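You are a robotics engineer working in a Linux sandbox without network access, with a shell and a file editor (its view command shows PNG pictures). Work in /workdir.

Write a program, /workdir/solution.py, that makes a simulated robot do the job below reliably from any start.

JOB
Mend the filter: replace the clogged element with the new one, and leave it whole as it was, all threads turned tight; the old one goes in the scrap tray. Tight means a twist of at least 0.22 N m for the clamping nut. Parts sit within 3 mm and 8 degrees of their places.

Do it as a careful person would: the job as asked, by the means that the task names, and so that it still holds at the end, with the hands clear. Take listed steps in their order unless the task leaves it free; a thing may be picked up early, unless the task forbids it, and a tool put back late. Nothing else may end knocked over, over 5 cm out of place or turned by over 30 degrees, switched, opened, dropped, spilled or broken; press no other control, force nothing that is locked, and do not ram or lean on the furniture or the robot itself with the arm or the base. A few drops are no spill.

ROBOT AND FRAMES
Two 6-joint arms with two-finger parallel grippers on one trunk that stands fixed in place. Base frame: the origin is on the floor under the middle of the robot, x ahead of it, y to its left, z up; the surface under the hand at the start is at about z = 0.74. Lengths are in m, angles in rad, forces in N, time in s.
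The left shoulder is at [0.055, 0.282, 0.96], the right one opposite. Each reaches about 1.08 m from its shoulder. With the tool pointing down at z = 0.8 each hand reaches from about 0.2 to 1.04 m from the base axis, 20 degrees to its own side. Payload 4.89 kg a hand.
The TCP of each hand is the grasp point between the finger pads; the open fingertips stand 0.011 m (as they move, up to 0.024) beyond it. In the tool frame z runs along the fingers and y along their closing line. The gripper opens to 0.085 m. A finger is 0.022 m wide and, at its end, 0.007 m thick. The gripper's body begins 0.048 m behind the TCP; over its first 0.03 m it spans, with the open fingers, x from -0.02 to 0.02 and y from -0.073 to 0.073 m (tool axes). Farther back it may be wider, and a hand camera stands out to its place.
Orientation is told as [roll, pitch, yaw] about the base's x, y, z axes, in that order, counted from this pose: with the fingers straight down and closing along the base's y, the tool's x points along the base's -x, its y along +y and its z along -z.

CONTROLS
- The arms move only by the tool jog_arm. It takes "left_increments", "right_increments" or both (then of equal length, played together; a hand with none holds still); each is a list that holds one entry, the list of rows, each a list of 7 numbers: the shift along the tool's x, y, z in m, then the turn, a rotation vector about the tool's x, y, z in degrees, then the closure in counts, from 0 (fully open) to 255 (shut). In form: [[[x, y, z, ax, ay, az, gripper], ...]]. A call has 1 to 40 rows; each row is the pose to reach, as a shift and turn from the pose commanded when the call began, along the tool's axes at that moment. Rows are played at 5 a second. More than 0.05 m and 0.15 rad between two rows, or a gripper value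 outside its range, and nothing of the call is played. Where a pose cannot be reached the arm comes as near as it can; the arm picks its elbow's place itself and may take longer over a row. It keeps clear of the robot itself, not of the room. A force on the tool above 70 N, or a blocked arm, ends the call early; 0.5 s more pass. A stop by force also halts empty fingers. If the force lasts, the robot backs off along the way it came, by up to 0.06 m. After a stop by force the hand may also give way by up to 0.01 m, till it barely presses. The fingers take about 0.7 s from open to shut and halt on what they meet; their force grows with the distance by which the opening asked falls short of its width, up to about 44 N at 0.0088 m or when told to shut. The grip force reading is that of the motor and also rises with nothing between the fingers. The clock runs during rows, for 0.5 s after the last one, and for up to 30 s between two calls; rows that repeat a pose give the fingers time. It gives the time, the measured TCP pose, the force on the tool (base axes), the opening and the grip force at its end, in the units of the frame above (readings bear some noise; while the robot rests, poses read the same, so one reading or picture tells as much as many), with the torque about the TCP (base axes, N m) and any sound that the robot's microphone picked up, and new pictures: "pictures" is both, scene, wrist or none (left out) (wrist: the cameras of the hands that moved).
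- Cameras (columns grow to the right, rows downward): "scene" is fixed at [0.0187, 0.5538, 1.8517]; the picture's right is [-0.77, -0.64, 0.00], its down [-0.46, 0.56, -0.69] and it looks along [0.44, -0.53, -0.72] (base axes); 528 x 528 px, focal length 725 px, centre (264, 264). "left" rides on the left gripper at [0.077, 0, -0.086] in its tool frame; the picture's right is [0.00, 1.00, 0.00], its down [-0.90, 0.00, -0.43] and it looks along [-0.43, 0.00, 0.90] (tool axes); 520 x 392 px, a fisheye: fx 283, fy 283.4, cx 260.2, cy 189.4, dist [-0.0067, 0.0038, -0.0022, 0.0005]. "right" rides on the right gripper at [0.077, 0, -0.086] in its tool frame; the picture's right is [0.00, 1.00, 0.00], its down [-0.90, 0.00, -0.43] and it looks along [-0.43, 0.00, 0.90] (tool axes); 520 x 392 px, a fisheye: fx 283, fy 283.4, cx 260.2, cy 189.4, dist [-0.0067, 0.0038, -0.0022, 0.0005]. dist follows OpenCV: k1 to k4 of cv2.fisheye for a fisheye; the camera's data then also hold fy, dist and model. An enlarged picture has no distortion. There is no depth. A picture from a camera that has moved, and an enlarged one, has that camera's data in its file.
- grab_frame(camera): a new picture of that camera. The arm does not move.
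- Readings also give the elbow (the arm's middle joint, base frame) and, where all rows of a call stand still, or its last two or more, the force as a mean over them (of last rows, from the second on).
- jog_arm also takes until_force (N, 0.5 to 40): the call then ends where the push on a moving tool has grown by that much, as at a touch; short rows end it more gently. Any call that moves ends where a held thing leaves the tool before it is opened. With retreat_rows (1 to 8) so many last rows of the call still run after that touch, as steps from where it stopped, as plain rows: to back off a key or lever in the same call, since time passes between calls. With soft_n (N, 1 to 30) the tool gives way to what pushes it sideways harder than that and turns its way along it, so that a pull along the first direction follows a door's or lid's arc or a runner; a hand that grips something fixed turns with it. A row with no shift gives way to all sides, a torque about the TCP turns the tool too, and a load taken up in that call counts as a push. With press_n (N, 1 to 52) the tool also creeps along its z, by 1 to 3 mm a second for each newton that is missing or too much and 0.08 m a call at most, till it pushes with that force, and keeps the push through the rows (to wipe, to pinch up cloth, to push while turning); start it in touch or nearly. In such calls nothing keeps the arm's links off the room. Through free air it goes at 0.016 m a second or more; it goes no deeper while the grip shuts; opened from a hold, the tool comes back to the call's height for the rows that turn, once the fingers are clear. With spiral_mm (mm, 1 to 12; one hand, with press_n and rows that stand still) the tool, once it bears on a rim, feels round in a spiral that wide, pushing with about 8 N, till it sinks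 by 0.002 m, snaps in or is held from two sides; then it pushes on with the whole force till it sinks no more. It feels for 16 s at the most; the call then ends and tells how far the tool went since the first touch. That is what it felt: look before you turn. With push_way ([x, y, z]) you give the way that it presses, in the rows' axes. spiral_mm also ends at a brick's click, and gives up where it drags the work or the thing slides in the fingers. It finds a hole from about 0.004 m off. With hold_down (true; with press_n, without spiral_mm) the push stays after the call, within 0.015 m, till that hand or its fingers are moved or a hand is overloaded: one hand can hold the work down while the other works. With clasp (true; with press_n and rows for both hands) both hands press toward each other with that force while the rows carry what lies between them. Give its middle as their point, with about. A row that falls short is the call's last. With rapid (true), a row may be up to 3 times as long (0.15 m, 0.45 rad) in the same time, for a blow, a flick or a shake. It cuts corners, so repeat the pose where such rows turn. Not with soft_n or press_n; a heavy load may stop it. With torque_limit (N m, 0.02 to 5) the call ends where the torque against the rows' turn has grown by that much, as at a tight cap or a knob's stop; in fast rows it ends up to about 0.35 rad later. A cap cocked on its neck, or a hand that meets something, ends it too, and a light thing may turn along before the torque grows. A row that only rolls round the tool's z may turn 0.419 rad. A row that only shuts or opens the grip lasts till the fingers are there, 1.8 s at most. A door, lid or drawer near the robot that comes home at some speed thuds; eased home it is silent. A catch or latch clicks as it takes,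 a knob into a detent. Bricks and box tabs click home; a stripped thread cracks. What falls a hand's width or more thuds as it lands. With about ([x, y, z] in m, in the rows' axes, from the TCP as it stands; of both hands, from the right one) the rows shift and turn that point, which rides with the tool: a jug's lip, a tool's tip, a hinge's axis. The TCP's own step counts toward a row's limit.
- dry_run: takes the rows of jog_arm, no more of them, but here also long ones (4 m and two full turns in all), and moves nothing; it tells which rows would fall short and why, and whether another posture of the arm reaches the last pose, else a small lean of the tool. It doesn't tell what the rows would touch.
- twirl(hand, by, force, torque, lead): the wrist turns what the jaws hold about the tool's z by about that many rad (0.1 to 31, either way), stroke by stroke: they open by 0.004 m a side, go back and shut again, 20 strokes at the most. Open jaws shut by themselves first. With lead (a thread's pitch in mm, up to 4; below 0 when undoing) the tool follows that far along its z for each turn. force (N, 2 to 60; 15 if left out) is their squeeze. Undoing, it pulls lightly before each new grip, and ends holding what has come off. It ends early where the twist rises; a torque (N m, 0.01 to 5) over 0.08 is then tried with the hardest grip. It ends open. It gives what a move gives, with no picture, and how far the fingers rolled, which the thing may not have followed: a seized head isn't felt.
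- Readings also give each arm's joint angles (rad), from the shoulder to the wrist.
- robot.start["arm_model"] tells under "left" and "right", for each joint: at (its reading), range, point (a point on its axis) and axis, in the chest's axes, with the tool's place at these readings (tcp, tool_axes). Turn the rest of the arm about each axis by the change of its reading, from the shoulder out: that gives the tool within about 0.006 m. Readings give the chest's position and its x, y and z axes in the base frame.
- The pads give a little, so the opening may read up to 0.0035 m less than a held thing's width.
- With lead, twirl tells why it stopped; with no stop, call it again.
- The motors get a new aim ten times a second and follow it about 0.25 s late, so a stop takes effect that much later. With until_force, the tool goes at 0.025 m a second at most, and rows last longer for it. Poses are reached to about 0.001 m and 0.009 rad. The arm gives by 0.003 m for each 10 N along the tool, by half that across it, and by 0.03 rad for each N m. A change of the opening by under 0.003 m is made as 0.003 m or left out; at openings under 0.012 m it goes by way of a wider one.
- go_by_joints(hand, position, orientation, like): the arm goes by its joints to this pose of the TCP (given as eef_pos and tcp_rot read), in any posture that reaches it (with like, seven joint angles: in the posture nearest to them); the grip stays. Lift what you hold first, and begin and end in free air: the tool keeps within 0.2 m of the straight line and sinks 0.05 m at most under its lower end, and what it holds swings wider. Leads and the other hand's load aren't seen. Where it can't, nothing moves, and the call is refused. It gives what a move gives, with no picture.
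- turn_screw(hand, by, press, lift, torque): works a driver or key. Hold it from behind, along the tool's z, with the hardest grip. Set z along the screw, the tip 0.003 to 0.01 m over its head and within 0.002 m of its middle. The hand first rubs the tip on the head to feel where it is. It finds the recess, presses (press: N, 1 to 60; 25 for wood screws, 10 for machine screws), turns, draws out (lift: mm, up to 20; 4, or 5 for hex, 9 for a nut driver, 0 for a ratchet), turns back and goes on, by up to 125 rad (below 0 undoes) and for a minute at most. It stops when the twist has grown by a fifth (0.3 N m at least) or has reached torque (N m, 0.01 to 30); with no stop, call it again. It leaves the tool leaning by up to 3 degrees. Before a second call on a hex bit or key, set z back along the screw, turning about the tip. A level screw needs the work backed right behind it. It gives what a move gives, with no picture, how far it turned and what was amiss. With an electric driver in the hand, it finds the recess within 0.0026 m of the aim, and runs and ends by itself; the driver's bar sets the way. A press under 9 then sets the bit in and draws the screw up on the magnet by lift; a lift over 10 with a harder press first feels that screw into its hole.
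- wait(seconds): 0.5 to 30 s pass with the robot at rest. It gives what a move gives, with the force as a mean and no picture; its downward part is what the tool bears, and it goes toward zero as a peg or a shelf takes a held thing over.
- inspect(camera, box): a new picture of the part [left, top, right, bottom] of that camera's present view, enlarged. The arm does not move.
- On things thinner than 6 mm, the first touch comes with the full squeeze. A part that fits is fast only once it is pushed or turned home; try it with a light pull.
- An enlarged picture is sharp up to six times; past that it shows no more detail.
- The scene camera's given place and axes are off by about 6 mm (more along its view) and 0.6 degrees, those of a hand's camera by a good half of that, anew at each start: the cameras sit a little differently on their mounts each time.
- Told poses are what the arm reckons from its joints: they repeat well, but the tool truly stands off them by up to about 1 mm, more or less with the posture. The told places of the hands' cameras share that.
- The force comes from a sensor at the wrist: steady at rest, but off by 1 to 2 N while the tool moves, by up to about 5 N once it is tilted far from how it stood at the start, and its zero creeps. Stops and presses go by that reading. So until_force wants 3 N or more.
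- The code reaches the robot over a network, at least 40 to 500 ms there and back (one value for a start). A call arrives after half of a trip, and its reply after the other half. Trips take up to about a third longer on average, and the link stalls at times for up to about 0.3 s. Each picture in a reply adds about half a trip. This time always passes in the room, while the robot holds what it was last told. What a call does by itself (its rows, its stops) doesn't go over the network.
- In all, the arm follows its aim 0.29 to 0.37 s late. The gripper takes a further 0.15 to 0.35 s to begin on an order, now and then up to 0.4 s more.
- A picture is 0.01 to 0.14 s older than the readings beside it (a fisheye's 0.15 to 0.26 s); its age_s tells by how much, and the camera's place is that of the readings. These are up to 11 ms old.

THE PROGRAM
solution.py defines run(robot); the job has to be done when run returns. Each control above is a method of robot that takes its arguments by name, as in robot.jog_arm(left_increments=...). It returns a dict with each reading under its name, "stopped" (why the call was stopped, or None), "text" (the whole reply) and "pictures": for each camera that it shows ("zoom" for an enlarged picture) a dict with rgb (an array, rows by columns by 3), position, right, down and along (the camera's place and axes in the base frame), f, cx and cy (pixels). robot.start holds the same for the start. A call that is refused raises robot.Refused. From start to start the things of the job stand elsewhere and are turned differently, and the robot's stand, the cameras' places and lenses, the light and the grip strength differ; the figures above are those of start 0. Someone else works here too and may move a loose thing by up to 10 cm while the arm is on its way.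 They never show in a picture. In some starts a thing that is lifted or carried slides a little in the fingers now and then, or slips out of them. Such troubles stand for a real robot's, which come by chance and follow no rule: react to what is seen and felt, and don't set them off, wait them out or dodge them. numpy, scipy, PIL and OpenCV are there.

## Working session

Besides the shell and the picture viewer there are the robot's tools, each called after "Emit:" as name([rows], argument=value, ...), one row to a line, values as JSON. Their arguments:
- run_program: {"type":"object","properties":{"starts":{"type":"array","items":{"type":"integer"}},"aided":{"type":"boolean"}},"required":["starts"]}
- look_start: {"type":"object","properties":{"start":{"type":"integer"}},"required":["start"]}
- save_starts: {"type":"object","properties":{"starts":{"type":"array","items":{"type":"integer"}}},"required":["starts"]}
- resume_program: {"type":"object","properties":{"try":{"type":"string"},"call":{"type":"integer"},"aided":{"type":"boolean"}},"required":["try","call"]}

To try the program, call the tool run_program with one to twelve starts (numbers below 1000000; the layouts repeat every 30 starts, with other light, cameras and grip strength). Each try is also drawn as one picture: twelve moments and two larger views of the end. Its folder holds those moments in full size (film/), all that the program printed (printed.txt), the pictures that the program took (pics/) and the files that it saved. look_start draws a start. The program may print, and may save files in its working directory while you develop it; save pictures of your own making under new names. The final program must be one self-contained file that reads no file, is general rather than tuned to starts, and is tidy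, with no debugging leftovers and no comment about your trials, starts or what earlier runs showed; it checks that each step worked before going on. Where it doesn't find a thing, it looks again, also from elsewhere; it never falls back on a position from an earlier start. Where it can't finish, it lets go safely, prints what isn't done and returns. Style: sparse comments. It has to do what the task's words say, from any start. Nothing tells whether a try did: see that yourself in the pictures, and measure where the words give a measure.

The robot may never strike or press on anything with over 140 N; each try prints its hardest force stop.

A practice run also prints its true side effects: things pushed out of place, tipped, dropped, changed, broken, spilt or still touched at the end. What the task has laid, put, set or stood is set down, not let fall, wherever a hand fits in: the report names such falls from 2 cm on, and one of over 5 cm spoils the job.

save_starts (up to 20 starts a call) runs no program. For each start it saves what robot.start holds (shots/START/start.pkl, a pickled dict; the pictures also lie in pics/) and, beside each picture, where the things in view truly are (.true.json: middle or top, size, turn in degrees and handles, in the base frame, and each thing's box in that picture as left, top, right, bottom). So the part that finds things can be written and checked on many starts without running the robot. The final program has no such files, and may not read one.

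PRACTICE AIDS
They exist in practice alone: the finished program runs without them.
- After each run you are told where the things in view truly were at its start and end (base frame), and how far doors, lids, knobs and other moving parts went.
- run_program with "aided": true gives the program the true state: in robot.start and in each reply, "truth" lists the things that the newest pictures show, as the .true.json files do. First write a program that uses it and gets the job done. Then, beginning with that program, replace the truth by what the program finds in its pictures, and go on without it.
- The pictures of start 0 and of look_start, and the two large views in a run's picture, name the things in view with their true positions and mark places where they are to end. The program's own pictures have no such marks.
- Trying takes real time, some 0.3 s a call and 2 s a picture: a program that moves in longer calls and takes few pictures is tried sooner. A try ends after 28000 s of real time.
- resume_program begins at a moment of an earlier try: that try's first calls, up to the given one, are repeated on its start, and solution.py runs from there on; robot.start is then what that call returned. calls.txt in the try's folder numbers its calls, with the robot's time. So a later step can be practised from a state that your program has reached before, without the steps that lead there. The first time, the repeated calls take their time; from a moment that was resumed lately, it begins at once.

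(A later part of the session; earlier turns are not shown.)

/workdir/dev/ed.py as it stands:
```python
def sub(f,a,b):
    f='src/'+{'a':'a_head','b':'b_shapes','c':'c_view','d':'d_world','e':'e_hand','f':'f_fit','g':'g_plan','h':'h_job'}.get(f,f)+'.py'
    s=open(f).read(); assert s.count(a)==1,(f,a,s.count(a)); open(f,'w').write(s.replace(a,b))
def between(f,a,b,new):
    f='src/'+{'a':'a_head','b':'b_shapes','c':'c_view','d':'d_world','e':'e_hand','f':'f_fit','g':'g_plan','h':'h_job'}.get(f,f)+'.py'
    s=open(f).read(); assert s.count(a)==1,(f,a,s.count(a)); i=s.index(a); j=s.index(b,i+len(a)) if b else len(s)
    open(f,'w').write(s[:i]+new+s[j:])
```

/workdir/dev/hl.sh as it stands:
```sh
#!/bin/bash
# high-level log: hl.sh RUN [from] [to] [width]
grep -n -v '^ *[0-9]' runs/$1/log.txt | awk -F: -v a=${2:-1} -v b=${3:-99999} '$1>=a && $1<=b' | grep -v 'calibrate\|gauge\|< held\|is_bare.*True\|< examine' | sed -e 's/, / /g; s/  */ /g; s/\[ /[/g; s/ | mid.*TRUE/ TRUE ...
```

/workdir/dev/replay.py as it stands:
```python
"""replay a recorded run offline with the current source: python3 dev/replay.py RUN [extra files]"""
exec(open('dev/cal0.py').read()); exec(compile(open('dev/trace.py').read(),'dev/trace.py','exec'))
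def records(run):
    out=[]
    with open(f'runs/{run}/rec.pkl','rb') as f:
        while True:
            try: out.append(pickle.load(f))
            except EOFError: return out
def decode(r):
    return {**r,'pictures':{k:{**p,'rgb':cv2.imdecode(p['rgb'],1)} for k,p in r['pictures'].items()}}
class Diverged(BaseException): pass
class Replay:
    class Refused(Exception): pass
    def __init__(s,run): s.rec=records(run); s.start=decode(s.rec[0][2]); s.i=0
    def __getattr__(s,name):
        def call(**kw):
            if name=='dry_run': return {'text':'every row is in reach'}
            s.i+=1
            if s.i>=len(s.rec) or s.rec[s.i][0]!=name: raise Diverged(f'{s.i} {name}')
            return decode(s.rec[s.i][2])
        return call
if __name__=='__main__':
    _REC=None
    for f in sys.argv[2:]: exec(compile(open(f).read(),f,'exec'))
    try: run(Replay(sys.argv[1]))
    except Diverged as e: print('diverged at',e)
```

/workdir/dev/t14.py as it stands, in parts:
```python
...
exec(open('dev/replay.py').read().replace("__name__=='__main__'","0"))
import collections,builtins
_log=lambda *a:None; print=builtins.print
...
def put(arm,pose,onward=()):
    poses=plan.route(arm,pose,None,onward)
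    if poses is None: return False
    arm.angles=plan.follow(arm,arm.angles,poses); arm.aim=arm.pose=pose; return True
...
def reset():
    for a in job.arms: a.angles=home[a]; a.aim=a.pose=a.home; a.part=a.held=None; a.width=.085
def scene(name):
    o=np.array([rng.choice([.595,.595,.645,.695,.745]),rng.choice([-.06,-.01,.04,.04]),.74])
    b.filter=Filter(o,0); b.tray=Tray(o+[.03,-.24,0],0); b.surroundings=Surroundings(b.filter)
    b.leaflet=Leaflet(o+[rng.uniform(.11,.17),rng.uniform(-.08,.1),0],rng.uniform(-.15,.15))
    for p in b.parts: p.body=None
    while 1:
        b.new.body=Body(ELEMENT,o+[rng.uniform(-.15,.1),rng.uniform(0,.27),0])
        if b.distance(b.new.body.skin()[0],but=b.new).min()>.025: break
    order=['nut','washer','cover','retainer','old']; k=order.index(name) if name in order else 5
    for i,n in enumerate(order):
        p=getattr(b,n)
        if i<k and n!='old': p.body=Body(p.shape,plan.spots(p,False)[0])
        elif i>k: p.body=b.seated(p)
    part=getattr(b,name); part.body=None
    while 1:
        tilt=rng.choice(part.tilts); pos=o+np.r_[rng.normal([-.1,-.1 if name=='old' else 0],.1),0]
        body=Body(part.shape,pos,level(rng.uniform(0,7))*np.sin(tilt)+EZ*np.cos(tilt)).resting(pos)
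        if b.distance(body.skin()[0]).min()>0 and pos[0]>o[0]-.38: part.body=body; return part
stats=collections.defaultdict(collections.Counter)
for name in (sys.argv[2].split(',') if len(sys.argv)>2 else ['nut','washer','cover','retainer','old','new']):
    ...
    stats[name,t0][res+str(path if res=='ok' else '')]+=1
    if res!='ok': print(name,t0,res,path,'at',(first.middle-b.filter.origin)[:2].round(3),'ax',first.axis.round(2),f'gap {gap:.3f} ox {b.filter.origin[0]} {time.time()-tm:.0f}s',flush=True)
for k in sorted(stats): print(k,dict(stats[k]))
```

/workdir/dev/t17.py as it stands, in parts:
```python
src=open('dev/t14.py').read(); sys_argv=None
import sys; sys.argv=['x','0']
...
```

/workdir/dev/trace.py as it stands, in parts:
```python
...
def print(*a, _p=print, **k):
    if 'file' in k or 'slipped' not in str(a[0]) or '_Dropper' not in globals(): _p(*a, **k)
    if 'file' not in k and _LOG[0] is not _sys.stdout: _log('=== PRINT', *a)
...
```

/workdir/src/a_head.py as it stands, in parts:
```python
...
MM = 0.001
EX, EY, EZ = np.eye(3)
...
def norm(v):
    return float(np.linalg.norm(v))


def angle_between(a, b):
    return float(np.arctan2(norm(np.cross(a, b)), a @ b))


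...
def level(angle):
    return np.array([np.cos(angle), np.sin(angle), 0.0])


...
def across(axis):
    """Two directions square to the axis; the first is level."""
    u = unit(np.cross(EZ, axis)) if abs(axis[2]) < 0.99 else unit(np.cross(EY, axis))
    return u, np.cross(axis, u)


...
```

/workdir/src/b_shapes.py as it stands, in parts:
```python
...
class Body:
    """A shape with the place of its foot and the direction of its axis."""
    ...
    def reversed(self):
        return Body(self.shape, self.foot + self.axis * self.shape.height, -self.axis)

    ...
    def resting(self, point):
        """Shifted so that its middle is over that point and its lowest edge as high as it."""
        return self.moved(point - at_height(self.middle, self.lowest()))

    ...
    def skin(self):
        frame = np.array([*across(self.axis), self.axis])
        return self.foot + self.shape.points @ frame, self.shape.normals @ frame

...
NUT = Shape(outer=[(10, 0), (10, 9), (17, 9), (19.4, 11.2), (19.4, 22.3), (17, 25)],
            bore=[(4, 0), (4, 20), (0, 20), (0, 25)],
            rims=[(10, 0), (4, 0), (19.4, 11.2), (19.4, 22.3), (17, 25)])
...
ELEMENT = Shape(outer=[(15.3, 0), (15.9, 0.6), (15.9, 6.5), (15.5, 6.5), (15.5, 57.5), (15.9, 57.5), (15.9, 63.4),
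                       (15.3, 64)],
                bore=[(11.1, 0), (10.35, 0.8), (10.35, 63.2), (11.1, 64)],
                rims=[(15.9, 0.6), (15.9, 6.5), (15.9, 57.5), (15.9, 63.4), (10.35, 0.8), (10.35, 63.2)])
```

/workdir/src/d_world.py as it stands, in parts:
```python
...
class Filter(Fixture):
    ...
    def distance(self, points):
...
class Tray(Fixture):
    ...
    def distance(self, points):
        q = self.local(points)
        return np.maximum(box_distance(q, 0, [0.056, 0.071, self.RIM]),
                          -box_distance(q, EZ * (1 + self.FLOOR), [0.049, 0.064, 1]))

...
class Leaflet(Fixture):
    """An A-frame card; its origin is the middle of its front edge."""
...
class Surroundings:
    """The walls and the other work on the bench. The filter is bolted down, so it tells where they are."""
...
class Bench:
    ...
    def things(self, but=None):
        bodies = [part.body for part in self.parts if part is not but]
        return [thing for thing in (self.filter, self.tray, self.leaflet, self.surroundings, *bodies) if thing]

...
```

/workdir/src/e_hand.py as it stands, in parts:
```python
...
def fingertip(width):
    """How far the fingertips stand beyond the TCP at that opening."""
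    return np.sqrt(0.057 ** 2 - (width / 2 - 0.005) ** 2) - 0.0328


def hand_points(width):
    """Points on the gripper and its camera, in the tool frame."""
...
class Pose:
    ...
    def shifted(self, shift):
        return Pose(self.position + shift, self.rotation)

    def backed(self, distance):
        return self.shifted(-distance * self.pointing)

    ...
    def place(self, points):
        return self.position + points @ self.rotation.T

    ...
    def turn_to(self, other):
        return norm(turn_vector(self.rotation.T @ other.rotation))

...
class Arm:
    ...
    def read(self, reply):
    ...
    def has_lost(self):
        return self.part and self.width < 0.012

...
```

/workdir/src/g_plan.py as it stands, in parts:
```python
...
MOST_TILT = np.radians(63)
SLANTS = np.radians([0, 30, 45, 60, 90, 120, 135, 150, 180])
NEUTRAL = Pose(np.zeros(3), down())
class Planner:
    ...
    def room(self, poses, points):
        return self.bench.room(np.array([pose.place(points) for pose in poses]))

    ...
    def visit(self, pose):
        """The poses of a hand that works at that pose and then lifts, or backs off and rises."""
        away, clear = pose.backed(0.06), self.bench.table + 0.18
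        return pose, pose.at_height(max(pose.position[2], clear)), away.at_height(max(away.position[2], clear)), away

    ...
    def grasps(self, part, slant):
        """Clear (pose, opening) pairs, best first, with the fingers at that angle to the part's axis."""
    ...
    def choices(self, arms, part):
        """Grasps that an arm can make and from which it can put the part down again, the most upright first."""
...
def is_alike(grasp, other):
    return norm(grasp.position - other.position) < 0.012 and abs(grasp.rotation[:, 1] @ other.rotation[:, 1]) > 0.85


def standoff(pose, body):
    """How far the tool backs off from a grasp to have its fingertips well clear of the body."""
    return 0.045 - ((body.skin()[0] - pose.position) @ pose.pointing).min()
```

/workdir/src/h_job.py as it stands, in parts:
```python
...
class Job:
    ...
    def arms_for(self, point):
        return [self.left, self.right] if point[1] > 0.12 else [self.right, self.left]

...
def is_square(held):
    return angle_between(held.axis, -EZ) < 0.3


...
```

```bash
cd /workdir && python3 - <<'E'
exec(open('dev/ed.py').read())
sub('e','''        return self.part and self.width < 0.012''','''        return self.part and (self.width < 0.012 or 'left the tool' in self.stopped)''')
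s=open('dev/t14.py').read()
s=s.replace("""        if b.distance(body.skin()[0]).min()>0 and pos[0]>o[0]-.38: part.body=body; return part
""","""        g=b.distance(body.skin()[0]).min()
        if g>0 and pos[0]>o[0]-.38 and (g<.003 and np.sin(tilt)>.3 or not os.environ.get('ADJ')): part.body=body; return part
""").replace("import collections,builtins","import collections,builtins,os")
s=s.replace("f'gap {gap:.3f} ox","[type(t).__name__ for t in b.things(part) if t.distance(first.skin()[0]).min()<.004],f'gap {gap:.3f} ox")
open('dev/t14.py','w').write(s)
E
ADJ=1 timeout 560 python3 dev/t14.py 25 2>&1 | cut -c1-150 | tail -70
```

```text
nut 50 nograsp [] at [-0.064 -0.034] ax [-0.14 -0.75  0.64] ['Filter'] gap 0.003 ox 0.745 1s
nut 90 nograsp [] at [0.1   0.095] ax [-0.93  0.37  0.  ] ['Leaflet'] gap 0.001 ox 0.595 1s
nut 50 nograsp [] at [-0.065 -0.01 ] ax [ 0.25 -0.72  0.64] ['Filter'] gap 0.001 ox 0.745 1s
nut 90 nograsp [] at [ 0.063 -0.031] ax [-0.96  0.29  0.  ] ['Filter'] gap 0.002 ox 0.595 1s
nut 50 nograsp [] at [-0.061  0.034] ax [-0.42 -0.64  0.64] ['Filter'] gap 0.003 ox 0.695 1s
nut 50 nograsp [] at [-0.046  0.083] ax [0.72 0.25 0.64] ['Filter'] gap 0.000 ox 0.645 1s
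nut 90 nograsp [] at [-0.025 -0.079] ax [ 0.53 -0.85  0.  ] ['Filter'] gap 0.002 ox 0.595 1s
nut 90 nograsp [] at [-0.056  0.018] ax [-0.76  0.65  0.  ] ['Filter'] gap 0.000 ox 0.745 1s
nut 50 nograsp [] at [-0.123  0.038] ax [ 0.75 -0.15  0.64] ['Body'] gap 0.003 ox 0.595 1s
nut 50 nograsp [] at [-0.066  0.006] ax [ 0.29 -0.71  0.64] ['Filter'] gap 0.002 ox 0.595 1s
nut 90 nograsp [] at [0.061 0.005] ax [-0.99  0.11  0.  ] ['Filter'] gap 0.002 ox 0.745 1s
washer 90 nograsp [] at [-0.176 -0.072] ax [0.47 0.89 0.  ] ['Body'] gap 0.001 ox 0.595 1s
washer 90 nograsp [] at [-0.134 -0.016] ax [-0.88 -0.47  0.  ] ['Body'] gap 0.002 ox 0.595 1s
washer 90 nograsp [] at [ 0.057 -0.043] ax [0.25 0.97 0.  ] ['Filter'] gap 0.000 ox 0.595 1s
washer 90 nograsp [] at [-0.     0.079] ax [-0.63 -0.78  0.  ] ['Filter'] gap 0.003 ox 0.645 1s
washer 90 nograsp [] at [-0.024 -0.155] ax [0.98 0.19 0.  ] ['Tray'] gap 0.003 ox 0.695 1s
washer 90 nograsp [] at [-0.181 -0.049] ax [0.19 0.98 0.  ] ['Body'] gap 0.002 ox 0.745 1s
washer 90 nograsp [] at [-0.055 -0.007] ax [-0.92 -0.39  0.  ] ['Filter'] gap 0.001 ox 0.745 1s
washer 90 nograsp [] at [ 0.054 -0.037] ax [0.96 0.27 0.  ] ['Filter'] gap 0.001 ox 0.645 1s
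washer 90 nograsp [] at [-0.12 -0.03] ax [-0.39 -0.92  0.  ] ['Body'] gap 0.003 ox 0.645 1s
washer 90 nograsp [] at [-0.056 -0.019] ax [-0.8 -0.6  0. ] ['Filter'] gap 0.002 ox 0.745 1s
washer 90 nograsp [] at [-0.016  0.08 ] ax [-0.98 -0.22  0.  ] ['Filter'] gap 0.002 ox 0.645 1s
washer 90 nograsp [] at [ 0.008 -0.078] ax [-0.45 -0.89  0.  ] ['Filter'] gap 0.002 ox 0.645 1s
washer 90 nograsp [] at [-0.054  0.01 ] ax [-0.85 -0.52  0.  ] ['Filter'] gap 0.000 ox 0.595 1s
retainer 143 nograsp [] at [-0.196  0.025] ax [-0.47  0.38 -0.8 ] ['Body'] gap 0.002 ox 0.695 1s
retainer 90 nograsp [] at [-0.058  0.051] ax [0.75 0.66 0.  ] ['Filter'] gap 0.001 ox 0.595 1s
retainer 90 nograsp [] at [-0.239  0.008] ax [-0.73  0.68  0.  ] ['Body'] gap 0.000 ox 0.645 1s
retainer 90 nograsp [] at [-0.166  0.059] ax [0.79 0.61 0.  ] ['Body'] gap 0.003 ox 0.595 1s
retainer 143 nograsp [] at [-0.056  0.004] ax [ 0.38 -0.46 -0.8 ] ['Filter'] gap 0.000 ox 0.595 1s
retainer 90 nograsp [] at [-0.138  0.086] ax [-0.98 -0.19  0.  ] ['Body'] gap 0.002 ox 0.745 1s
old 90 nograsp [] at [-0.147 -0.103] ax [ 0.91 -0.42  0.  ] ['Body'] gap 0.002 ox 0.695 2s
('cover', 90) {'ok[45, 0]': 6, 'ok[90, 30, 0]': 2, 'ok[30, 0]': 13, 'ok[60, 0]': 3, 'ok[90, 45, 0]': 1}
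('new', 90) {'ok[60, 0]': 4, 'ok[30, 0]': 14, 'ok[45, 0]': 6, 'ok[90, 30, 0]': 1}
('nut', 50) {'nograsp': 6, 'ok[30, 0]': 2, 'ok[0]': 3, 'ok[45, 0]': 1}
('nut', 90) {'nograsp': 5, 'ok[120, 60, 0]': 2, 'ok[90, 60, 0]': 2, 'ok[45, 0]': 3, 'ok[30, 0]': 1}
('old', 90) {'ok[30, 0]': 13, 'nograsp': 1, 'ok[45, 0]': 7, 'ok[60, 0]': 3, 'ok[90, 30, 0]': 1}
('retainer', 90) {'ok[45, 0]': 2, 'ok[135, 45, 0]': 1, 'nograsp': 4, 'ok[60, 0]': 2, 'ok[30, 0]': 1}
('retainer', 143) {'ok[180, 120, 30, 0]': 1, 'ok[150, 30, 0]': 3, 'ok[120, 45, 0]': 3, 'nograsp': 2, 'ok[135, 45, 0]': 1, 'ok[120, 30, 0]': 3, 'ok[135
('washer', 90) {'nograsp': 13, 'ok[30, 0]': 7, 'ok[45, 0]': 3, 'ok[120, 30, 0]': 1, 'ok[90, 30, 0]': 1}
```

```bash
cd /workdir && python3 - <<'E'
exec(open('dev/ed.py').read())
between('g','''    def grasps(self''','''    def landings''','''    def grasps(self, part, slant):
        """Clear (pose, opening, body) triples, best first, with the fingers at that angle to the part's axis."""
        body, options = part.body, []
        pinch = np.interp(slant, np.radians([60, 120]), part.band[::-1])
        depth = part.depth - 0.003 * (slant > 0)
        rises = [rise for rise in (0, 0.002, 0.005, 0.008) if rise < max(fingertip(part.width) - depth, 0.006) - 0.003]
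        shut, (u, v) = hand_points(part.width), across(body.axis)
        opened = {gap: hand_points(part.width + gap) for gap in (0.022, 0.012, 0.008)}
        ends = [body, body.reversed()] if part.two_ended else [body]
        for end, spin, sign in itertools.product(ends, np.arange(24) * np.pi / 12, (1, -1) if slant else (1,)):
            y = np.cos(spin) * u + np.sin(spin) * v
            z = sign * np.sin(slant) * np.cross(end.axis, y) - np.cos(slant) * end.axis
            pose = Pose(end.foot + end.axis * pinch - z * depth, np.c_[np.cross(y, z), y, z])
            sunk = self.bench.table + 1.5 * MM - pose.place(shut)[:, 2].min()
            failures = sum(is_alike(pose, other) for other in self.failed)
            if angle_between(z, -EZ) > MOST_TILT or sunk > 0.011 or failures > 2:
                continue
            for aside, rise, gap in itertools.product((0, 0.005, -0.005), rises, opened):
                grasp = pose.shifted(EZ * max(sunk, rise) + aside * pose.rotation[:, 0])
                if self.room([grasp.backed(d) for d in (0, 0.015, 0.03, 0.05)], opened[gap]) > 0.002:
                    beside = self.bench.distance(grasp.place(opened[gap]), but=part).min()
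                    cost = 0.003 * grasp.turn_to(NEUTRAL) + 0.03 * abs(y[2]) - min(beside, 0.02) - gap
                    options.append((cost + abs(aside) + rise + 0.1 * failures, grasp, part.width + gap, end))
                    break
        return [option[1:] for option in sorted(options, key=lambda option: option[0])]

''')
E
ADJ=1 timeout 570 python3 dev/t14.py 25 nut,washer,retainer 2>&1 | cut -c1-150 | tail -70
```

```text
nut 50 nograsp [] at [-0.064 -0.034] ax [-0.14 -0.75  0.64] ['Filter'] gap 0.003 ox 0.745 5s
nut 50 nograsp [] at [-0.065 -0.01 ] ax [ 0.25 -0.72  0.64] ['Filter'] gap 0.001 ox 0.745 5s
nut 50 nograsp [] at [-0.061  0.034] ax [-0.42 -0.64  0.64] ['Filter'] gap 0.003 ox 0.695 5s
nut 50 nograsp [] at [-0.046  0.083] ax [0.72 0.25 0.64] ['Filter'] gap 0.000 ox 0.645 5s
nut 90 nograsp [] at [-0.025 -0.079] ax [ 0.53 -0.85  0.  ] ['Filter'] gap 0.002 ox 0.595 4s
nut 50 nograsp [] at [-0.066  0.006] ax [ 0.29 -0.71  0.64] ['Filter'] gap 0.002 ox 0.595 5s
washer 90 nograsp [] at [-0.024 -0.155] ax [0.98 0.19 0.  ] ['Tray'] gap 0.003 ox 0.695 6s
washer 90 nograsp [] at [-0.016  0.08 ] ax [-0.98 -0.22  0.  ] ['Filter'] gap 0.002 ox 0.645 6s
washer 90 nograsp [] at [ 0.008 -0.078] ax [-0.45 -0.89  0.  ] ['Filter'] gap 0.002 ox 0.645 6s
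retainer 90 nograsp [] at [0.037 0.176] ax [-0.87  0.49  0.  ] ['Body'] gap 0.000 ox 0.595 3s
retainer 90 nograsp [] at [-0.147  0.022] ax [0.79 0.62 0.  ] ['Body'] gap 0.002 ox 0.695 3s
retainer 90 nograsp [] at [-0.153 -0.101] ax [ 0.81 -0.58  0.  ] ['Body'] gap 0.000 ox 0.645 4s
retainer 143 nograsp [] at [-0.169  0.103] ax [-0.58 -0.17 -0.8 ] ['Body'] gap 0.001 ox 0.745 6s
retainer 90 nograsp [] at [-0.176 -0.134] ax [ 0.57 -0.82  0.  ] ['Body'] gap 0.001 ox 0.745 3s
('nut', 50) {'nograsp': 5, 'ok[30, 0]': 1, 'ok[0]': 4, 'ok[45, 0]': 2}
('nut', 90) {'ok[30, 0]': 4, 'ok[90, 60, 0]': 3, 'ok[120, 30, 0]': 1, 'ok[45, 0]': 2, 'nograsp': 1, 'ok[90, 30, 0]': 1, 'ok[120, 60, 0]': 1}
('retainer', 90) {'nograsp': 4, 'ok[90, 30, 0]': 4, 'ok[45, 0]': 1, 'ok[30, 0]': 1, 'ok[60, 0]': 1}
('retainer', 143) {'ok[150, 30, 0]': 3, 'ok[90, 30, 0]': 2, 'ok[120, 45, 0]': 4, 'ok[135, 30, 0]': 1, 'ok[120, 30, 0]': 3, 'nograsp': 1}
('washer', 90) {'ok[120, 30, 0]': 3, 'ok[90, 30, 0]': 7, 'ok[30, 0]': 7, 'ok[45, 0]': 4, 'nograsp': 3, 'ok[135, 30, 0]': 1}
```

```bash
cd /workdir && python3 - <<'E'
exec(open('dev/ed.py').read())
between('h','''def is_square''','''def is_bare''','''def is_square(held):
    """Whether the grip will do to put the part on the rod; the nut must turn true about the tool's axis."""
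    off = angle_between(held.axis, -EZ)
    return off < 0.08 and norm(held.middle[:2]) < 0.0025 if held.shape is NUT else off < 0.3


''')
E
dev/hl.sh 029_start9 431 | grep 'find clogged' | cut -c1-140; grep -h 'see_held clamping' runs/030*/log.txt runs/024*/log.txt | sed 's/.*tool: //; s/world.*//' | python3 -c "
import sys,re,numpy as np
A=np.array([[float(x) for x in re.findall(r'-?\d+\.\d*',l)] for l in sys.stdin]); print(len(A),np.hypot(A[:,0],A[:,1]).max(),np.hypot(A[:,3],A[:,4]).max())"
cat > dev/t17.py <<'E'
src=open('dev/t14.py').read()
import sys; sys.argv=['x','0']
exec(src[:src.index('stats=')])
reset(); scene('old'); o=np.array([.595,-.06,.74]); b.filter=Filter(o,0); b.tray=Tray(o+[.03,-.24,0],0); b.surroundings=Surroundings(b.filter); b.leaflet=Leaflet(np.array([.7186,-.0714,.74]),.12)
for p in b.parts: p.body=None
part=b.old; pos=np.array([.661,-.036,.74])
for a in np.arange(8)*np.pi/8:
    part.body=Body(ELEMENT,pos,level(a)).resting(pos); reset()
    r='none'
    for arm,pose,opening,end in plan.choices(job.arms_for(part.body.middle),part):
        if put(arm,pose.backed(standoff(pose,end)),plan.visit(pose)): r=(arm.side,pose.pointing.round(2),opening); break
    print(round(a,2),b.distance(part.body.skin()[0],but=part).min().round(4),[len(plan.grasps(part,s)) for s in SLANTS],r)
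E
python3 dev/t17.py
```

```text
445:=== find clogged element [0.6736 -0.2605 0.9905]
459: > find clogged element mid=[0.6615 -0.0363 0.7569] ax=[0.009 1. 0.001]
49 0.005508175741568164 0.8730280636955492
0.0 -0.0079 [0, 0, 0, 0, 17, 0, 0, 0, 0] ('right', array([-0., -0., -1.]), np.float64(0.0538))
0.39 -0.0075 [0, 0, 0, 0, 16, 0, 0, 0, 0] ('right', array([-0.1 ,  0.24, -0.97]), np.float64(0.0538))
0.79 -0.0054 [0, 0, 0, 1, 9, 1, 0, 0, 0] ('right', array([-0.05, -0.66, -0.75]), np.float64(0.043800000000000006))
1.18 -0.0019 [0, 0, 1, 0, 4, 0, 1, 0, 0] ('left', array([-0.1 , -0.72, -0.68]), np.float64(0.0398))
1.57 0.0057 [0, 0, 2, 4, 4, 6, 4, 0, 0] ('right', array([-0.22,  0.5 , -0.84]), np.float64(0.043800000000000006))
1.96 -0.0019 [0, 1, 2, 2, 4, 2, 2, 1, 0] ('right', array([-0.21,  0.85, -0.48]), np.float64(0.0398))
2.36 -0.0054 [0, 0, 1, 2, 10, 2, 1, 0, 0] ('right', array([-0.25,  0.75, -0.61]), np.float64(0.0538))
2.75 -0.0075 [0, 0, 0, 0, 8, 0, 0, 0, 0] ('right', array([-0.,  0., -1.]), np.float64(0.0538))
```

```bash
cd /workdir && wc -l src/*.py && cat dev/build.sh && cat src/h_job.py
```

```text
  100 src/a_head.py
  100 src/b_shapes.py
  140 src/c_view.py
  178 src/d_world.py
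  220 src/e_hand.py
  125 src/f_fit.py
  149 src/g_plan.py
  486 src/h_job.py
 1498 total
#!/bin/bash
cd /workdir; if [ "$1" = final ]; then cat src/*.py > solution.py; else cat src/*.py dev/trace.py "$@" > solution.py; fi; python3 -m py_compile solution.py; wc -l solution.py
# ---------------------------------------------------------------- the job

PITCH = 1.25
THREAD_ENGAGED = 0.007
SNUG = 0.15
TWISTS = (0.55, 0.35)


class Job:
    def __init__(self, robot):
        self.robot, self.bench = robot, Bench()
        self.arms = self.right, self.left = Arm(robot, 'right'), Arm(robot, 'left')
        self.plan = Planner(self.bench, self.arms)
        self.last_seen, self.overview = {}, None

    # ---- moving

    def arms_for(self, point):
        return [self.left, self.right] if point[1] > 0.12 else [self.right, self.left]

    def travel(self, arm, goal, opening=None, onward=()):
        """Go to the goal with the other arm out of the way; False if there is no way there, or none onward."""
        poses = self.plan.route(arm, goal, opening, onward)
        if poses is None:
            return False
        if goal is not arm.home:
            self.go_home(self.plan.other[arm])
        if not arm.could_play([*poses, *onward]):
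            return False
        if not arm.play(poses + poses[-1:], opening):
            raise Setback(f'the {arm.side} arm was held up: {arm.stopped}')
        return True

    def go_home(self, arm):
        for _ in range(5):
            if norm(arm.pose.position - arm.home.position) < 0.01 or self.travel(arm, arm.home):
                return
            arm.shift(0.04 * EZ + 0.02 * unit(arm.home.position - arm.aim.position), 0.005, until_force=8)
        raise Trouble(f'the {arm.side} arm finds no way back')

    def release(self, arm, distance):
        opening = min(arm.part.width + 0.02, 0.085) if arm.part else arm.width + 0.02 * (arm.grip == 255)
        arm.part = arm.held = None
        arm.set_fingers(opening)
        arm.go(arm.aim.backed(distance), 0.02)

    # ---- looking

    def lookouts(self, near):
        """Pictures from high above a place, then from all round it."""
        for offset in ((-0.06, 0), (0.1, 0), (0.03, 0.18), (0.03, -0.18), (-0.2, 0), (-0.15, 0.28), (-0.15, -0.28),
                       (0.15, 0.3), (0.15, -0.3)):
            stand = at_height(np.clip(near[:2] + offset, [0.36, -0.34], [0.85, 0.45]), self.bench.table + 0.33)
            for arm in self.arms_for(stand):
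                if self.travel(arm, Pose(stand, down()), 0.085):
                    yield arm.picture()
                    break

    def overlook(self, point):
        for view in self.lookouts(point):
            return view
        raise Trouble('no hand can get above the table')

    def survey(self):
        """Find the filter, the tray and the leaflet."""
        bench, arms = self.bench, (self.right, self.left)
        views = [arm.view_of(self.robot.start['pictures'][arm.side]) for arm in arms]
        for arm, view in zip(arms, views):
            pixels = view.project(grid(np.arange(0.3, 0.7, 0.01), spaced(0.4, 0.01), [bench.table]))
            arm.wood = view.wood = np.median(sample(view.rgb, pixels[sample(view.open, pixels) > 0.99]), axis=0)
        middle = np.array([0.68, 0, bench.table])
        for x, y in ((0.55, 0.18), (0.7, 0.22), (0.45, 0.25), (0.6, 0.32), (None, None)):
            found = [kind.find(views, middle, 0.36) for kind in (Filter, Tray, Leaflet)]
            if min(score for _, score in found) > 0.55 or x is None:
                break
            for arm, side in zip(arms, (-1, 1)):
                arm.go(Pose([x, side * y, bench.table + 0.4], down()))
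            views = [arm.picture() for arm in arms]
        bench.filter, bench.tray, bench.leaflet = (thing if score > 0.5 else None for thing, score in found)
        if bench.filter is None or bench.tray is None:
            raise Trouble('the filter or the scrap tray is not to be seen')
        bench.surroundings = Surroundings(bench.filter)
        self.note_whole_filter()

    def note_whole_filter(self):
        for part in self.bench.parts:
            if part is not self.bench.new:
                part.body = self.bench.seated(part)

    def gauge(self, arm):
        """Measure how the arm's camera sits and where this arm finds the filter."""
        bench, filter_ = self.bench, self.bench.filter
        height = Filter.NUT_SEAT + NUT.height
        for rise in (0.04, 0.05, 0.06):
            views = []
            for yaw in (-1.7, 1.7, 0):
                if self.travel(arm, Pose(filter_.origin + EZ * (height + rise), down(yaw)), 0.085):
                    views.append(arm.close_up(filter_.origin + EZ * 0.1, 0.078))
            mount, found, score = calibrate(views, filter_) if len(views) > 1 else (None, None, 0)
            if score > 0.5:
                break
        else:
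            raise Trouble(f'the {arm.side} hand cannot make out the filter')
        top = found.origin + EZ * (height + fingertip(0))
        arm.go(Pose(top + EZ * 0.015, down()), opening=0)
        if arm.shift(-EZ * 0.03, 0.0012, until_force=3):
            raise Trouble('the clamping nut is not where it was seen')
        error = arm.pose.position[2] - top[2]
        arm.shift(EZ * 0.03)
        arm.mount = mount + np.r_[EZ * error @ views[-1].told_axes, 0, 0, 0]
        return Filter(found.origin + EZ * error, found.yaw)

    def get_bearings(self):
        bench = self.bench
        self.survey()
        bench.filter = self.gauge(self.left)
        bench.table = bench.filter.origin[2]
        self.note_whole_filter()
        self.right.bias = bench.filter.origin - self.gauge(self.right).origin
        view = self.overlook(bench.filter.origin)
        for name in ('tray', 'leaflet'):
            thing = getattr(bench, name)
            if thing:
                found, score = thing.find([view], at_height(thing.origin, bench.table), 0.03)
                setattr(bench, name, found if score > 0.6 else thing)

    def confirm(self, arm, part):
        """Look closely at where the part should be and note how it lies; its body is None if it isn't there."""
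        body = part.body
        view = arm.close_up(body.middle, part.shape.size + 0.016)
        if self.bench.on_rod(body):
            shifts = grid(spaced(0.003, 0.001), spaced(0.003, 0.001), spaced(0.009, 0.0015))
            guesses, spread = [body], STACKED
        else:
            shifts, spread = grid(spaced(0.014, 0.0014), spaced(0.014, 0.0014), [0]), RESTING
            yaws = spaced(0.24, 0.08) if np.sin(body.tilt) > 0.3 else [0]
            guesses = [body.moved(0.0, turn(EZ * yaw), body.middle) for yaw in yaws]
        found, edges, colour = fit(part, [view], guesses, shifts, 0.0014, spread)[0]
        self.last_seen[part] = body.middle
        part.body = found if plausible(edges, colour) else None
        return part.body is not None

    def close_ups(self, part, point, height):
        """Enlarged pictures of a place from two sides."""
        views, yaws = [], []
        for rise, arm, yaw in itertools.product((0, 0.05, 0.11, 0.19), self.arms_for(point), (0, 1.3, -1.3, 2.3, -2.3)):
            pose = Pose(at_height(point, height + rise), down(yaw))
            sight = np.linspace(pose.place(np.array([0.077, 0, -0.086])), point, 30)[:-4]
            if (len(views) < 2 and yaw not in yaws and self.plan.room([pose], hand_points(0.085)) > 0.02
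                    and self.bench.distance(sight, but=part).min() > 0.003 and self.travel(arm, pose, 0.085)):
                views.append(arm.close_up(point, part.shape.size + 0.045))
                yaws.append(yaw)
        return views

    def examine(self, part, point):
        """Matches for the part resting near that point in any way, as (body, edge score, colour score)."""
        bench, shape = self.bench, part.shape
        views = self.close_ups(part, point, bench.table + 2 * shape.size + 0.06)
        if not views:
            return
        floors = [0, Filter.PLATE, Filter.BLOCK] if bench.filter.distance(point) < 0.04 else [0]
        step, eye = max(0.002, shape.size / 16), views[0].eye
        shifts = grid(spaced(0.04, step), spaced(0.04, step), [0])
        for tilts in (part.tilts, np.radians([20, 40, 60, 75] + [105, 120, 140, 160] * (not part.two_ended))):
            guesses = []
            for tilt, floor in itertools.product(tilts, floors):
                count = max(1, round(np.sin(tilt) * np.pi * shape.size / step))
                yaws = np.arange(count) * np.pi / count * (1 if part.two_ended and np.cos(tilt) < 0.01 else 2)
                for yaw in yaws:
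                    body = Body(shape, point, level(yaw) * np.sin(tilt) + EZ * np.cos(tilt))
                    body = body.resting(at_height(point, bench.table + floor))
                    along_sight = (point - eye) * (body.middle - point)[2] / (point - eye)[2]
                    guesses.append(body.moved(at_height(along_sight, 0)))
            for body, edges, colour in fit(part, views, guesses, shifts, step, LOOSE, count=8):
                if plausible(edges, colour) and bench.bears(body, part):
                    yield self.squared(part, body, views), edges, colour

    def squared(self, part, body, views):
        """The body in the stable pose on the table that it is next to, if the pictures agree."""
        tilt = min(part.tilts, key=lambda stable: abs(stable - body.tilt))
        if abs(tilt - body.tilt) > 0.1 or abs(body.lowest() - self.bench.table) > 0.003:
            return body
        axis = unit(at_height(body.axis, 0)) * np.sin(tilt) + EZ * np.cos(tilt)
        stable = Body(part.shape, body.foot, axis).resting(at_height(body.middle, self.bench.table))
        stable, score = refine(stable, views, RESTING, np.eye(3), stable.middle)
        return stable if score > refine(body, views, LOOSE, np.eye(3), body.middle)[1] - 0.05 else body

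    def examine_rod(self, part):
        """Matches for the part sitting or hanging on the rod."""
        seat = self.bench.seated(part)
        tip = self.bench.filter.origin + EZ * Filter.ROD
        views = self.close_ups(part, seat.foot + EZ * part.shape.height, tip[2] + 0.06)
        leans = [np.zeros(3)] + [0.12 * level(a) for a in np.arange(8) * np.pi / 4]
        guesses = [seat.moved(0.0, turn(lean), seat.middle) for lean in leans]
        shifts = grid(spaced(0.006, 0.002), spaced(0.006, 0.002), np.arange(0, 0.04, 0.002))
        for body, edges, colour in fit(part, views, guesses, shifts, 0.002, LOOSE, count=3) if views else ():
            if plausible(edges, colour) and self.bench.on_rod(body) and body.foot[2] > seat.foot[2] - 0.003:
                yield Body(part.shape, body.foot) if body.tilt < 0.05 else body, edges, colour

    def sightings(self, part, fallen):
        """Matches for the part, beginning where it was last seen."""
        bench, tried = self.bench, []
        near = at_height(self.last_seen.get(part, bench.filter.origin + EY * 0.14), bench.table)
        if fallen:
            yield from self.examine_rod(part)
        for view in self.lookouts(near):
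            places = sorted(blobs(view, part, bench), key=lambda blob: norm(blob[1] - near) / 0.3 - np.log(blob[0]))
            for point in [point for _, point in places if all(norm(point - other) > 0.025 for other in tried)][:2]:
                tried.append(point)
                yield from self.examine(part, point)

    def find(self, part, fallen=False):
        """Search till a match leaves no doubt, or else take the best one."""
        matches = []
        for body, edges, colour in self.sightings(part, fallen):
            sure = edges > 0.5 and colour > 0.25
            matches.append((sure + edges + 0.2 * colour, body))
            if sure:
                break
        part.body = max(matches, key=lambda match: match[0])[1] if matches else None
        return part.body is not None

    def take_stock(self, lost):
        """Look for the lost part and for all that it may have knocked, the tallest first."""
        for part in sorted(self.bench.parts, key=lambda part: -part.shape.height):
            if part is lost or part.body and not self.bench.on_rod(part.body):
                self.find(part, part is lost)
        if lost.body is None:
            raise Trouble(f'the {lost.name} is not to be found')

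    def see_held(self, arm):
        """Measure how the part sits in the fingers."""
        body = arm.pose.carry(arm.held)
        view = arm.close_up(body.middle, arm.part.shape.size + 0.012)
        arm.held = arm.pose.relate(fit_held(arm.part, body, arm.pose, view))

    def find_tray(self):
        for view in self.lookouts(self.bench.tray.origin):
            tray, score = Tray.find([view], self.bench.tray.origin, 0.14)
            if score > 0.62:
                self.bench.tray = tray
                return tray
        raise Trouble('the scrap tray is not to be found')

    # ---- handling

    def take(self, part, goal):
        """Grip the part and lift it clear, if possible with an arm that reaches the goal."""
        arms = sorted(self.arms_for(part.body.middle), key=lambda arm: not self.reaches(arm, goal))
        for arm, pose, opening, planned in self.plan.choices(arms, part):
            distance = standoff(pose, planned)
            if self.travel(arm, pose.backed(distance), opening, self.plan.visit(pose)):
                break
        else:
            raise OutOfReach(f'no hand can get at the {part.name}')
        if not self.confirm(arm, part):
            raise Setback(f'the {part.name} is gone from its place')
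        body = part.body if part.body.axis @ planned.axis > 0 else part.body.reversed()
        if norm(body.middle - planned.middle) > 0.004 or angle_between(body.axis, planned.axis) > 0.1:
            raise Setback(f'the {part.name} has moved')
        rotation = turn_onto(planned.axis, body.axis) if body.tilt > 0.05 else np.eye(3)
        pose = Pose(body.middle + rotation @ (pose.position - planned.middle), rotation @ pose.rotation)
        on_rod = self.bench.on_rod(body)
        arm.settle(pose.backed(distance))
        arrived = arm.shift(pose.pointing * distance, 0.005, until_force=6)
        arrived = arrived or norm(arm.pose.position - pose.position) < 0.003
        if arrived and on_rod and part is self.bench.nut:
            self.unscrew(arm, pose)
        elif arrived:
            arm.set_fingers(0)
        part.body = None
        if not arrived or abs(arm.width - part.width) > 0.004:
            self.plan.failed.append(pose)
            arm.set_fingers(opening)
            arm.go(arm.aim.backed(distance), 0.02)
            raise Setback(f'the fingers did not get the {part.name}')
        held = pose.relate(body)
        arm.part, arm.held = part, held.moved(-EY * held.middle[1])
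        self.lift(arm, on_rod)
        return arm

    def reaches(self, arm, point):
        return self.plan.reach(arm, arm.aim, arm.angles, Pose(point + EZ * 0.25, down())) is not None

    def lift(self, arm, on_rod):
        foot, before = arm.pose.carry(arm.held).foot, arm.aim
        rise = self.bench.filter.origin[2] + Filter.ROD + 0.02 - foot[2] if on_rod else 0.03
        if not arm.shift(EZ * rise, 0.02, until_force=20):
            name = arm.part.name
            arm.go(before, 0.005, until_force=20)
            self.release(arm, 0.06)
            raise Setback(f'the {name} is caught')

    def set_down(self, arm, spot):
        """Rest the held part on the spot and let it go; False if the hand cannot get there."""
        part = arm.part
        landings = itertools.islice(self.plan.landings(part, arm.held, spot, drop=0.011), 12)
        if not any(self.travel(arm, pose.shifted(EZ * 0.055), onward=self.plan.visit(pose)) for pose in landings):
            return False
        self.see_held(arm)
        landing = next(self.plan.landings(part, arm.held, spot, arm.aim, drop=0.015), None)
        if landing is None or landing.turn_to(arm.aim) > 0.7:
            return False
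        arm.go(landing.shifted(EZ * 0.05), 0.02)
        if arm.shift(-EZ * 0.07, 0.0025, until_force=3.5) or arm.pose.position[2] > landing.position[2] + 0.012:
            arm.go(landing.shifted(EZ * 0.06), 0.02)
            return False
        body = arm.pose.carry(arm.held)
        self.release(arm, standoff(arm.pose, body))
        part.body = body.resting(at_height(body.middle, spot[2]))
        if not self.confirm(arm, part):
            raise Setback(f'the {part.name} did not stay where it was put')
        return True

    def park(self, arm):
        """Put the held part on a bare place of the table."""
        part, askew = arm.part, not is_square(arm.held)
        spots = sorted(self.plan.spots(part, askew), key=lambda spot: not (askew or is_bare(self.overview, spot)))
        if not any(self.set_down(arm, spot) for spot in spots):
            raise Trouble(f'there is no free place for the {part.name}')

    def scrap(self, arm):
        part = arm.part
        if not self.set_down(arm, self.bench.tray.origin + EZ * Tray.FLOOR):
            self.park(arm)
        if not self.find_tray().holds(part.body):
            raise Setback(f'the {part.name} is not in the tray')

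    def slip_on(self, arm, rest):
        """Lower the held part over the rod until its foot is as high as rest; False if it won't go."""
        origin = self.bench.filter.origin
        foot = origin + EZ * (Filter.ROD + 0.01)
        for _ in range(3):
            if not self.travel(arm, pose_holding(arm.held, down(), foot + EZ * 0.015)):
                return False
            self.see_held(arm)
            if not is_square(arm.held):
                return False
            arm.settle(pose_holding(arm.held, turn_onto(down() @ arm.held.axis, EZ) @ down(), foot))
            for felt in range(3):
                arm.shift(EZ * (rest - 0.006 - arm.pose.carry(arm.held).foot[2]), 0.004, until_force=6)
                if arm.pose.carry(arm.held).foot[2] < rest + 0.0025:
                    return True
                if felt < 2:
                    arm.play([arm.aim] * 2, press_n=8, spiral_mm=3, push_way=list(map(float, -arm.aim.rotation[2])))
            self.lift(arm, True)
        return False

    def put_on(self, arm):
        """Put the held part in its place on the filter."""
        part, seat = arm.part, self.bench.seated(arm.part)
        is_nut = part is self.bench.nut
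        if not self.slip_on(arm, seat.foot[2] + THREAD_ENGAGED * is_nut):
            self.park(arm)
            raise Setback(f'the {part.name} does not go on')
        distance = standoff(arm.pose, arm.pose.carry(arm.held))
        if is_nut:
            self.screw_down(arm)
        self.release(arm, distance)
        part.body = seat
        if not self.confirm(arm, part) or norm(part.body.foot - seat.foot) > 0.002:
            raise Setback(f'the {part.name} is not on its seat')
        part.body = seat
        if is_nut and not self.tighten(arm):
            raise Setback('the clamping nut does not come tight')

    # ---- the nut

    def unscrew(self, arm, pose):
        turned = 0.0
        for _ in range(8):
            turned += arm.twirl(by=-31, lead=-PITCH, torque=1.0)
            if 'still held' in arm.stopped or 'nothing' in arm.stopped:
                return
            self.follow_nut(arm, pose.position + EZ * min(turned * PITCH * MM / 2 / np.pi, THREAD_ENGAGED))
        raise Trouble('the clamping nut does not come off')

    def screw_down(self, arm):
        start, turned = arm.pose.position, 0.0
        self.last_seen[arm.part] = start
        arm.part = arm.held = None
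        for _ in range(8):
            turned += arm.twirl(by=31, lead=PITCH, torque=SNUG)
            if 'twist' in arm.stopped or 'nothing' in arm.stopped:
                return
            self.follow_nut(arm, start - EZ * min(turned * PITCH * MM / 2 / np.pi, THREAD_ENGAGED))

    def follow_nut(self, arm, position):
        arm.settle(Pose(position, turn_onto(arm.aim.pointing, -EZ) @ arm.aim.rotation), 0.7 * MM)

    def tighten(self, arm):
        """Ease the nut, so that the twist is measured from rest, and turn it home slowly; False if it never holds."""
        nut = self.bench.nut
        grip = Pose(nut.body.foot + EZ * (nut.band[0] + nut.depth), down(0.4))
        if not self.travel(arm, grip.backed(0.035), nut.width + 0.02):
            return False
        arm.settle(grip.backed(0.035))
        arm.shift(-EZ * 0.035, 0.005, until_force=6)
        arm.set_fingers(0)
        arm.roll(-0.4, 5)
        # A weak grip slides before it reaches the first twist, and then still proves the second.
        tight = any(not arm.roll(1.2, 40, torque_limit=twist) and 'torque' in arm.stopped for twist in TWISTS)
        self.release(arm, 0.05)
        return tight

    # ---- the steps

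    def bring(self, part, deliver, goal):
        """Take the part and deliver it. A part that lies askew is first stood up; one that is lost is searched for."""
        for _ in range(20):
            try:
                self.free_hands()
                if part.body is None:
                    self.take_stock(part)
                arm = self.take(part, goal)
                if is_square(arm.held) and self.reaches(arm, goal):
                    return deliver(arm)
            except Setback as setback:
                print(f'Trying again: {setback}.')
        raise Trouble(f'the {part.name} could not be brought to its place')

    def free_hands(self):
        for arm in self.arms:
            if arm.has_lost():
                self.last_seen[arm.part] = arm.pose.position
                self.release(arm, 0.06)
            elif arm.part:
                self.park(arm)

    def is_scrapped(self):
        old = self.bench.old
        self.find_tray()
        return self.find(old) and self.bench.tray.holds(old.body)

    def mend(self):
        bench = self.bench
        self.get_bearings()
        if not self.find(bench.new):
            raise Trouble('the new element is not to be found')
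        rod = bench.filter.origin
        for part in (bench.nut, bench.washer, bench.cover, bench.retainer):
            self.overview = self.overlook(rod - EX * 0.12)
            self.bring(part, self.park, rod)
        self.find_tray()
        try:
            self.bring(bench.old, self.scrap, bench.tray.origin)
        except OutOfReach:
            if not bench.tray.holds(bench.old.body):
                raise
        for part in (bench.new, bench.retainer, bench.cover, bench.washer, bench.nut):
            self.bring(part, self.put_on, rod)
        if not self.is_scrapped():
            self.bring(bench.old, self.scrap, bench.tray.origin)

    def let_go(self):
        for arm in self.arms:
            with contextlib.suppress(Setback, self.robot.Refused):
                if arm.part:
                    arm.shift(-EZ * (arm.pose.position[2] - self.bench.table), 0.004, until_force=4)
                    self.release(arm, 0.08)
            arm.part = arm.held = None
            with contextlib.suppress(Trouble, Setback, self.robot.Refused):
                self.go_home(arm)


def is_square(held):
    """Whether the grip will do to put the part on the rod; the nut must turn true about the tool's axis."""
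    off = angle_between(held.axis, -EZ)
    return off < 0.08 and norm(held.middle[:2]) < 0.0025 if held.shape is NUT else off < 0.3


def is_bare(view, spot):
    points = grid(spaced(0.05, 0.002), spaced(0.05, 0.002), [0])
    pixels = view.project(spot + points[np.linalg.norm(points, axis=1) < 0.05])
    seen = sample(view.open, pixels)
    return seen.mean() > 0.3 and sample(view.colour('wood'), pixels).sum() > 0.97 * seen.sum()


def run(robot):
    job = Job(robot)
    try:
        job.mend()
        print('The filter is mended.')
    except (Trouble, Setback, robot.Refused) as trouble:
        print(f'Not done: {trouble}.')
    job.let_go()
```

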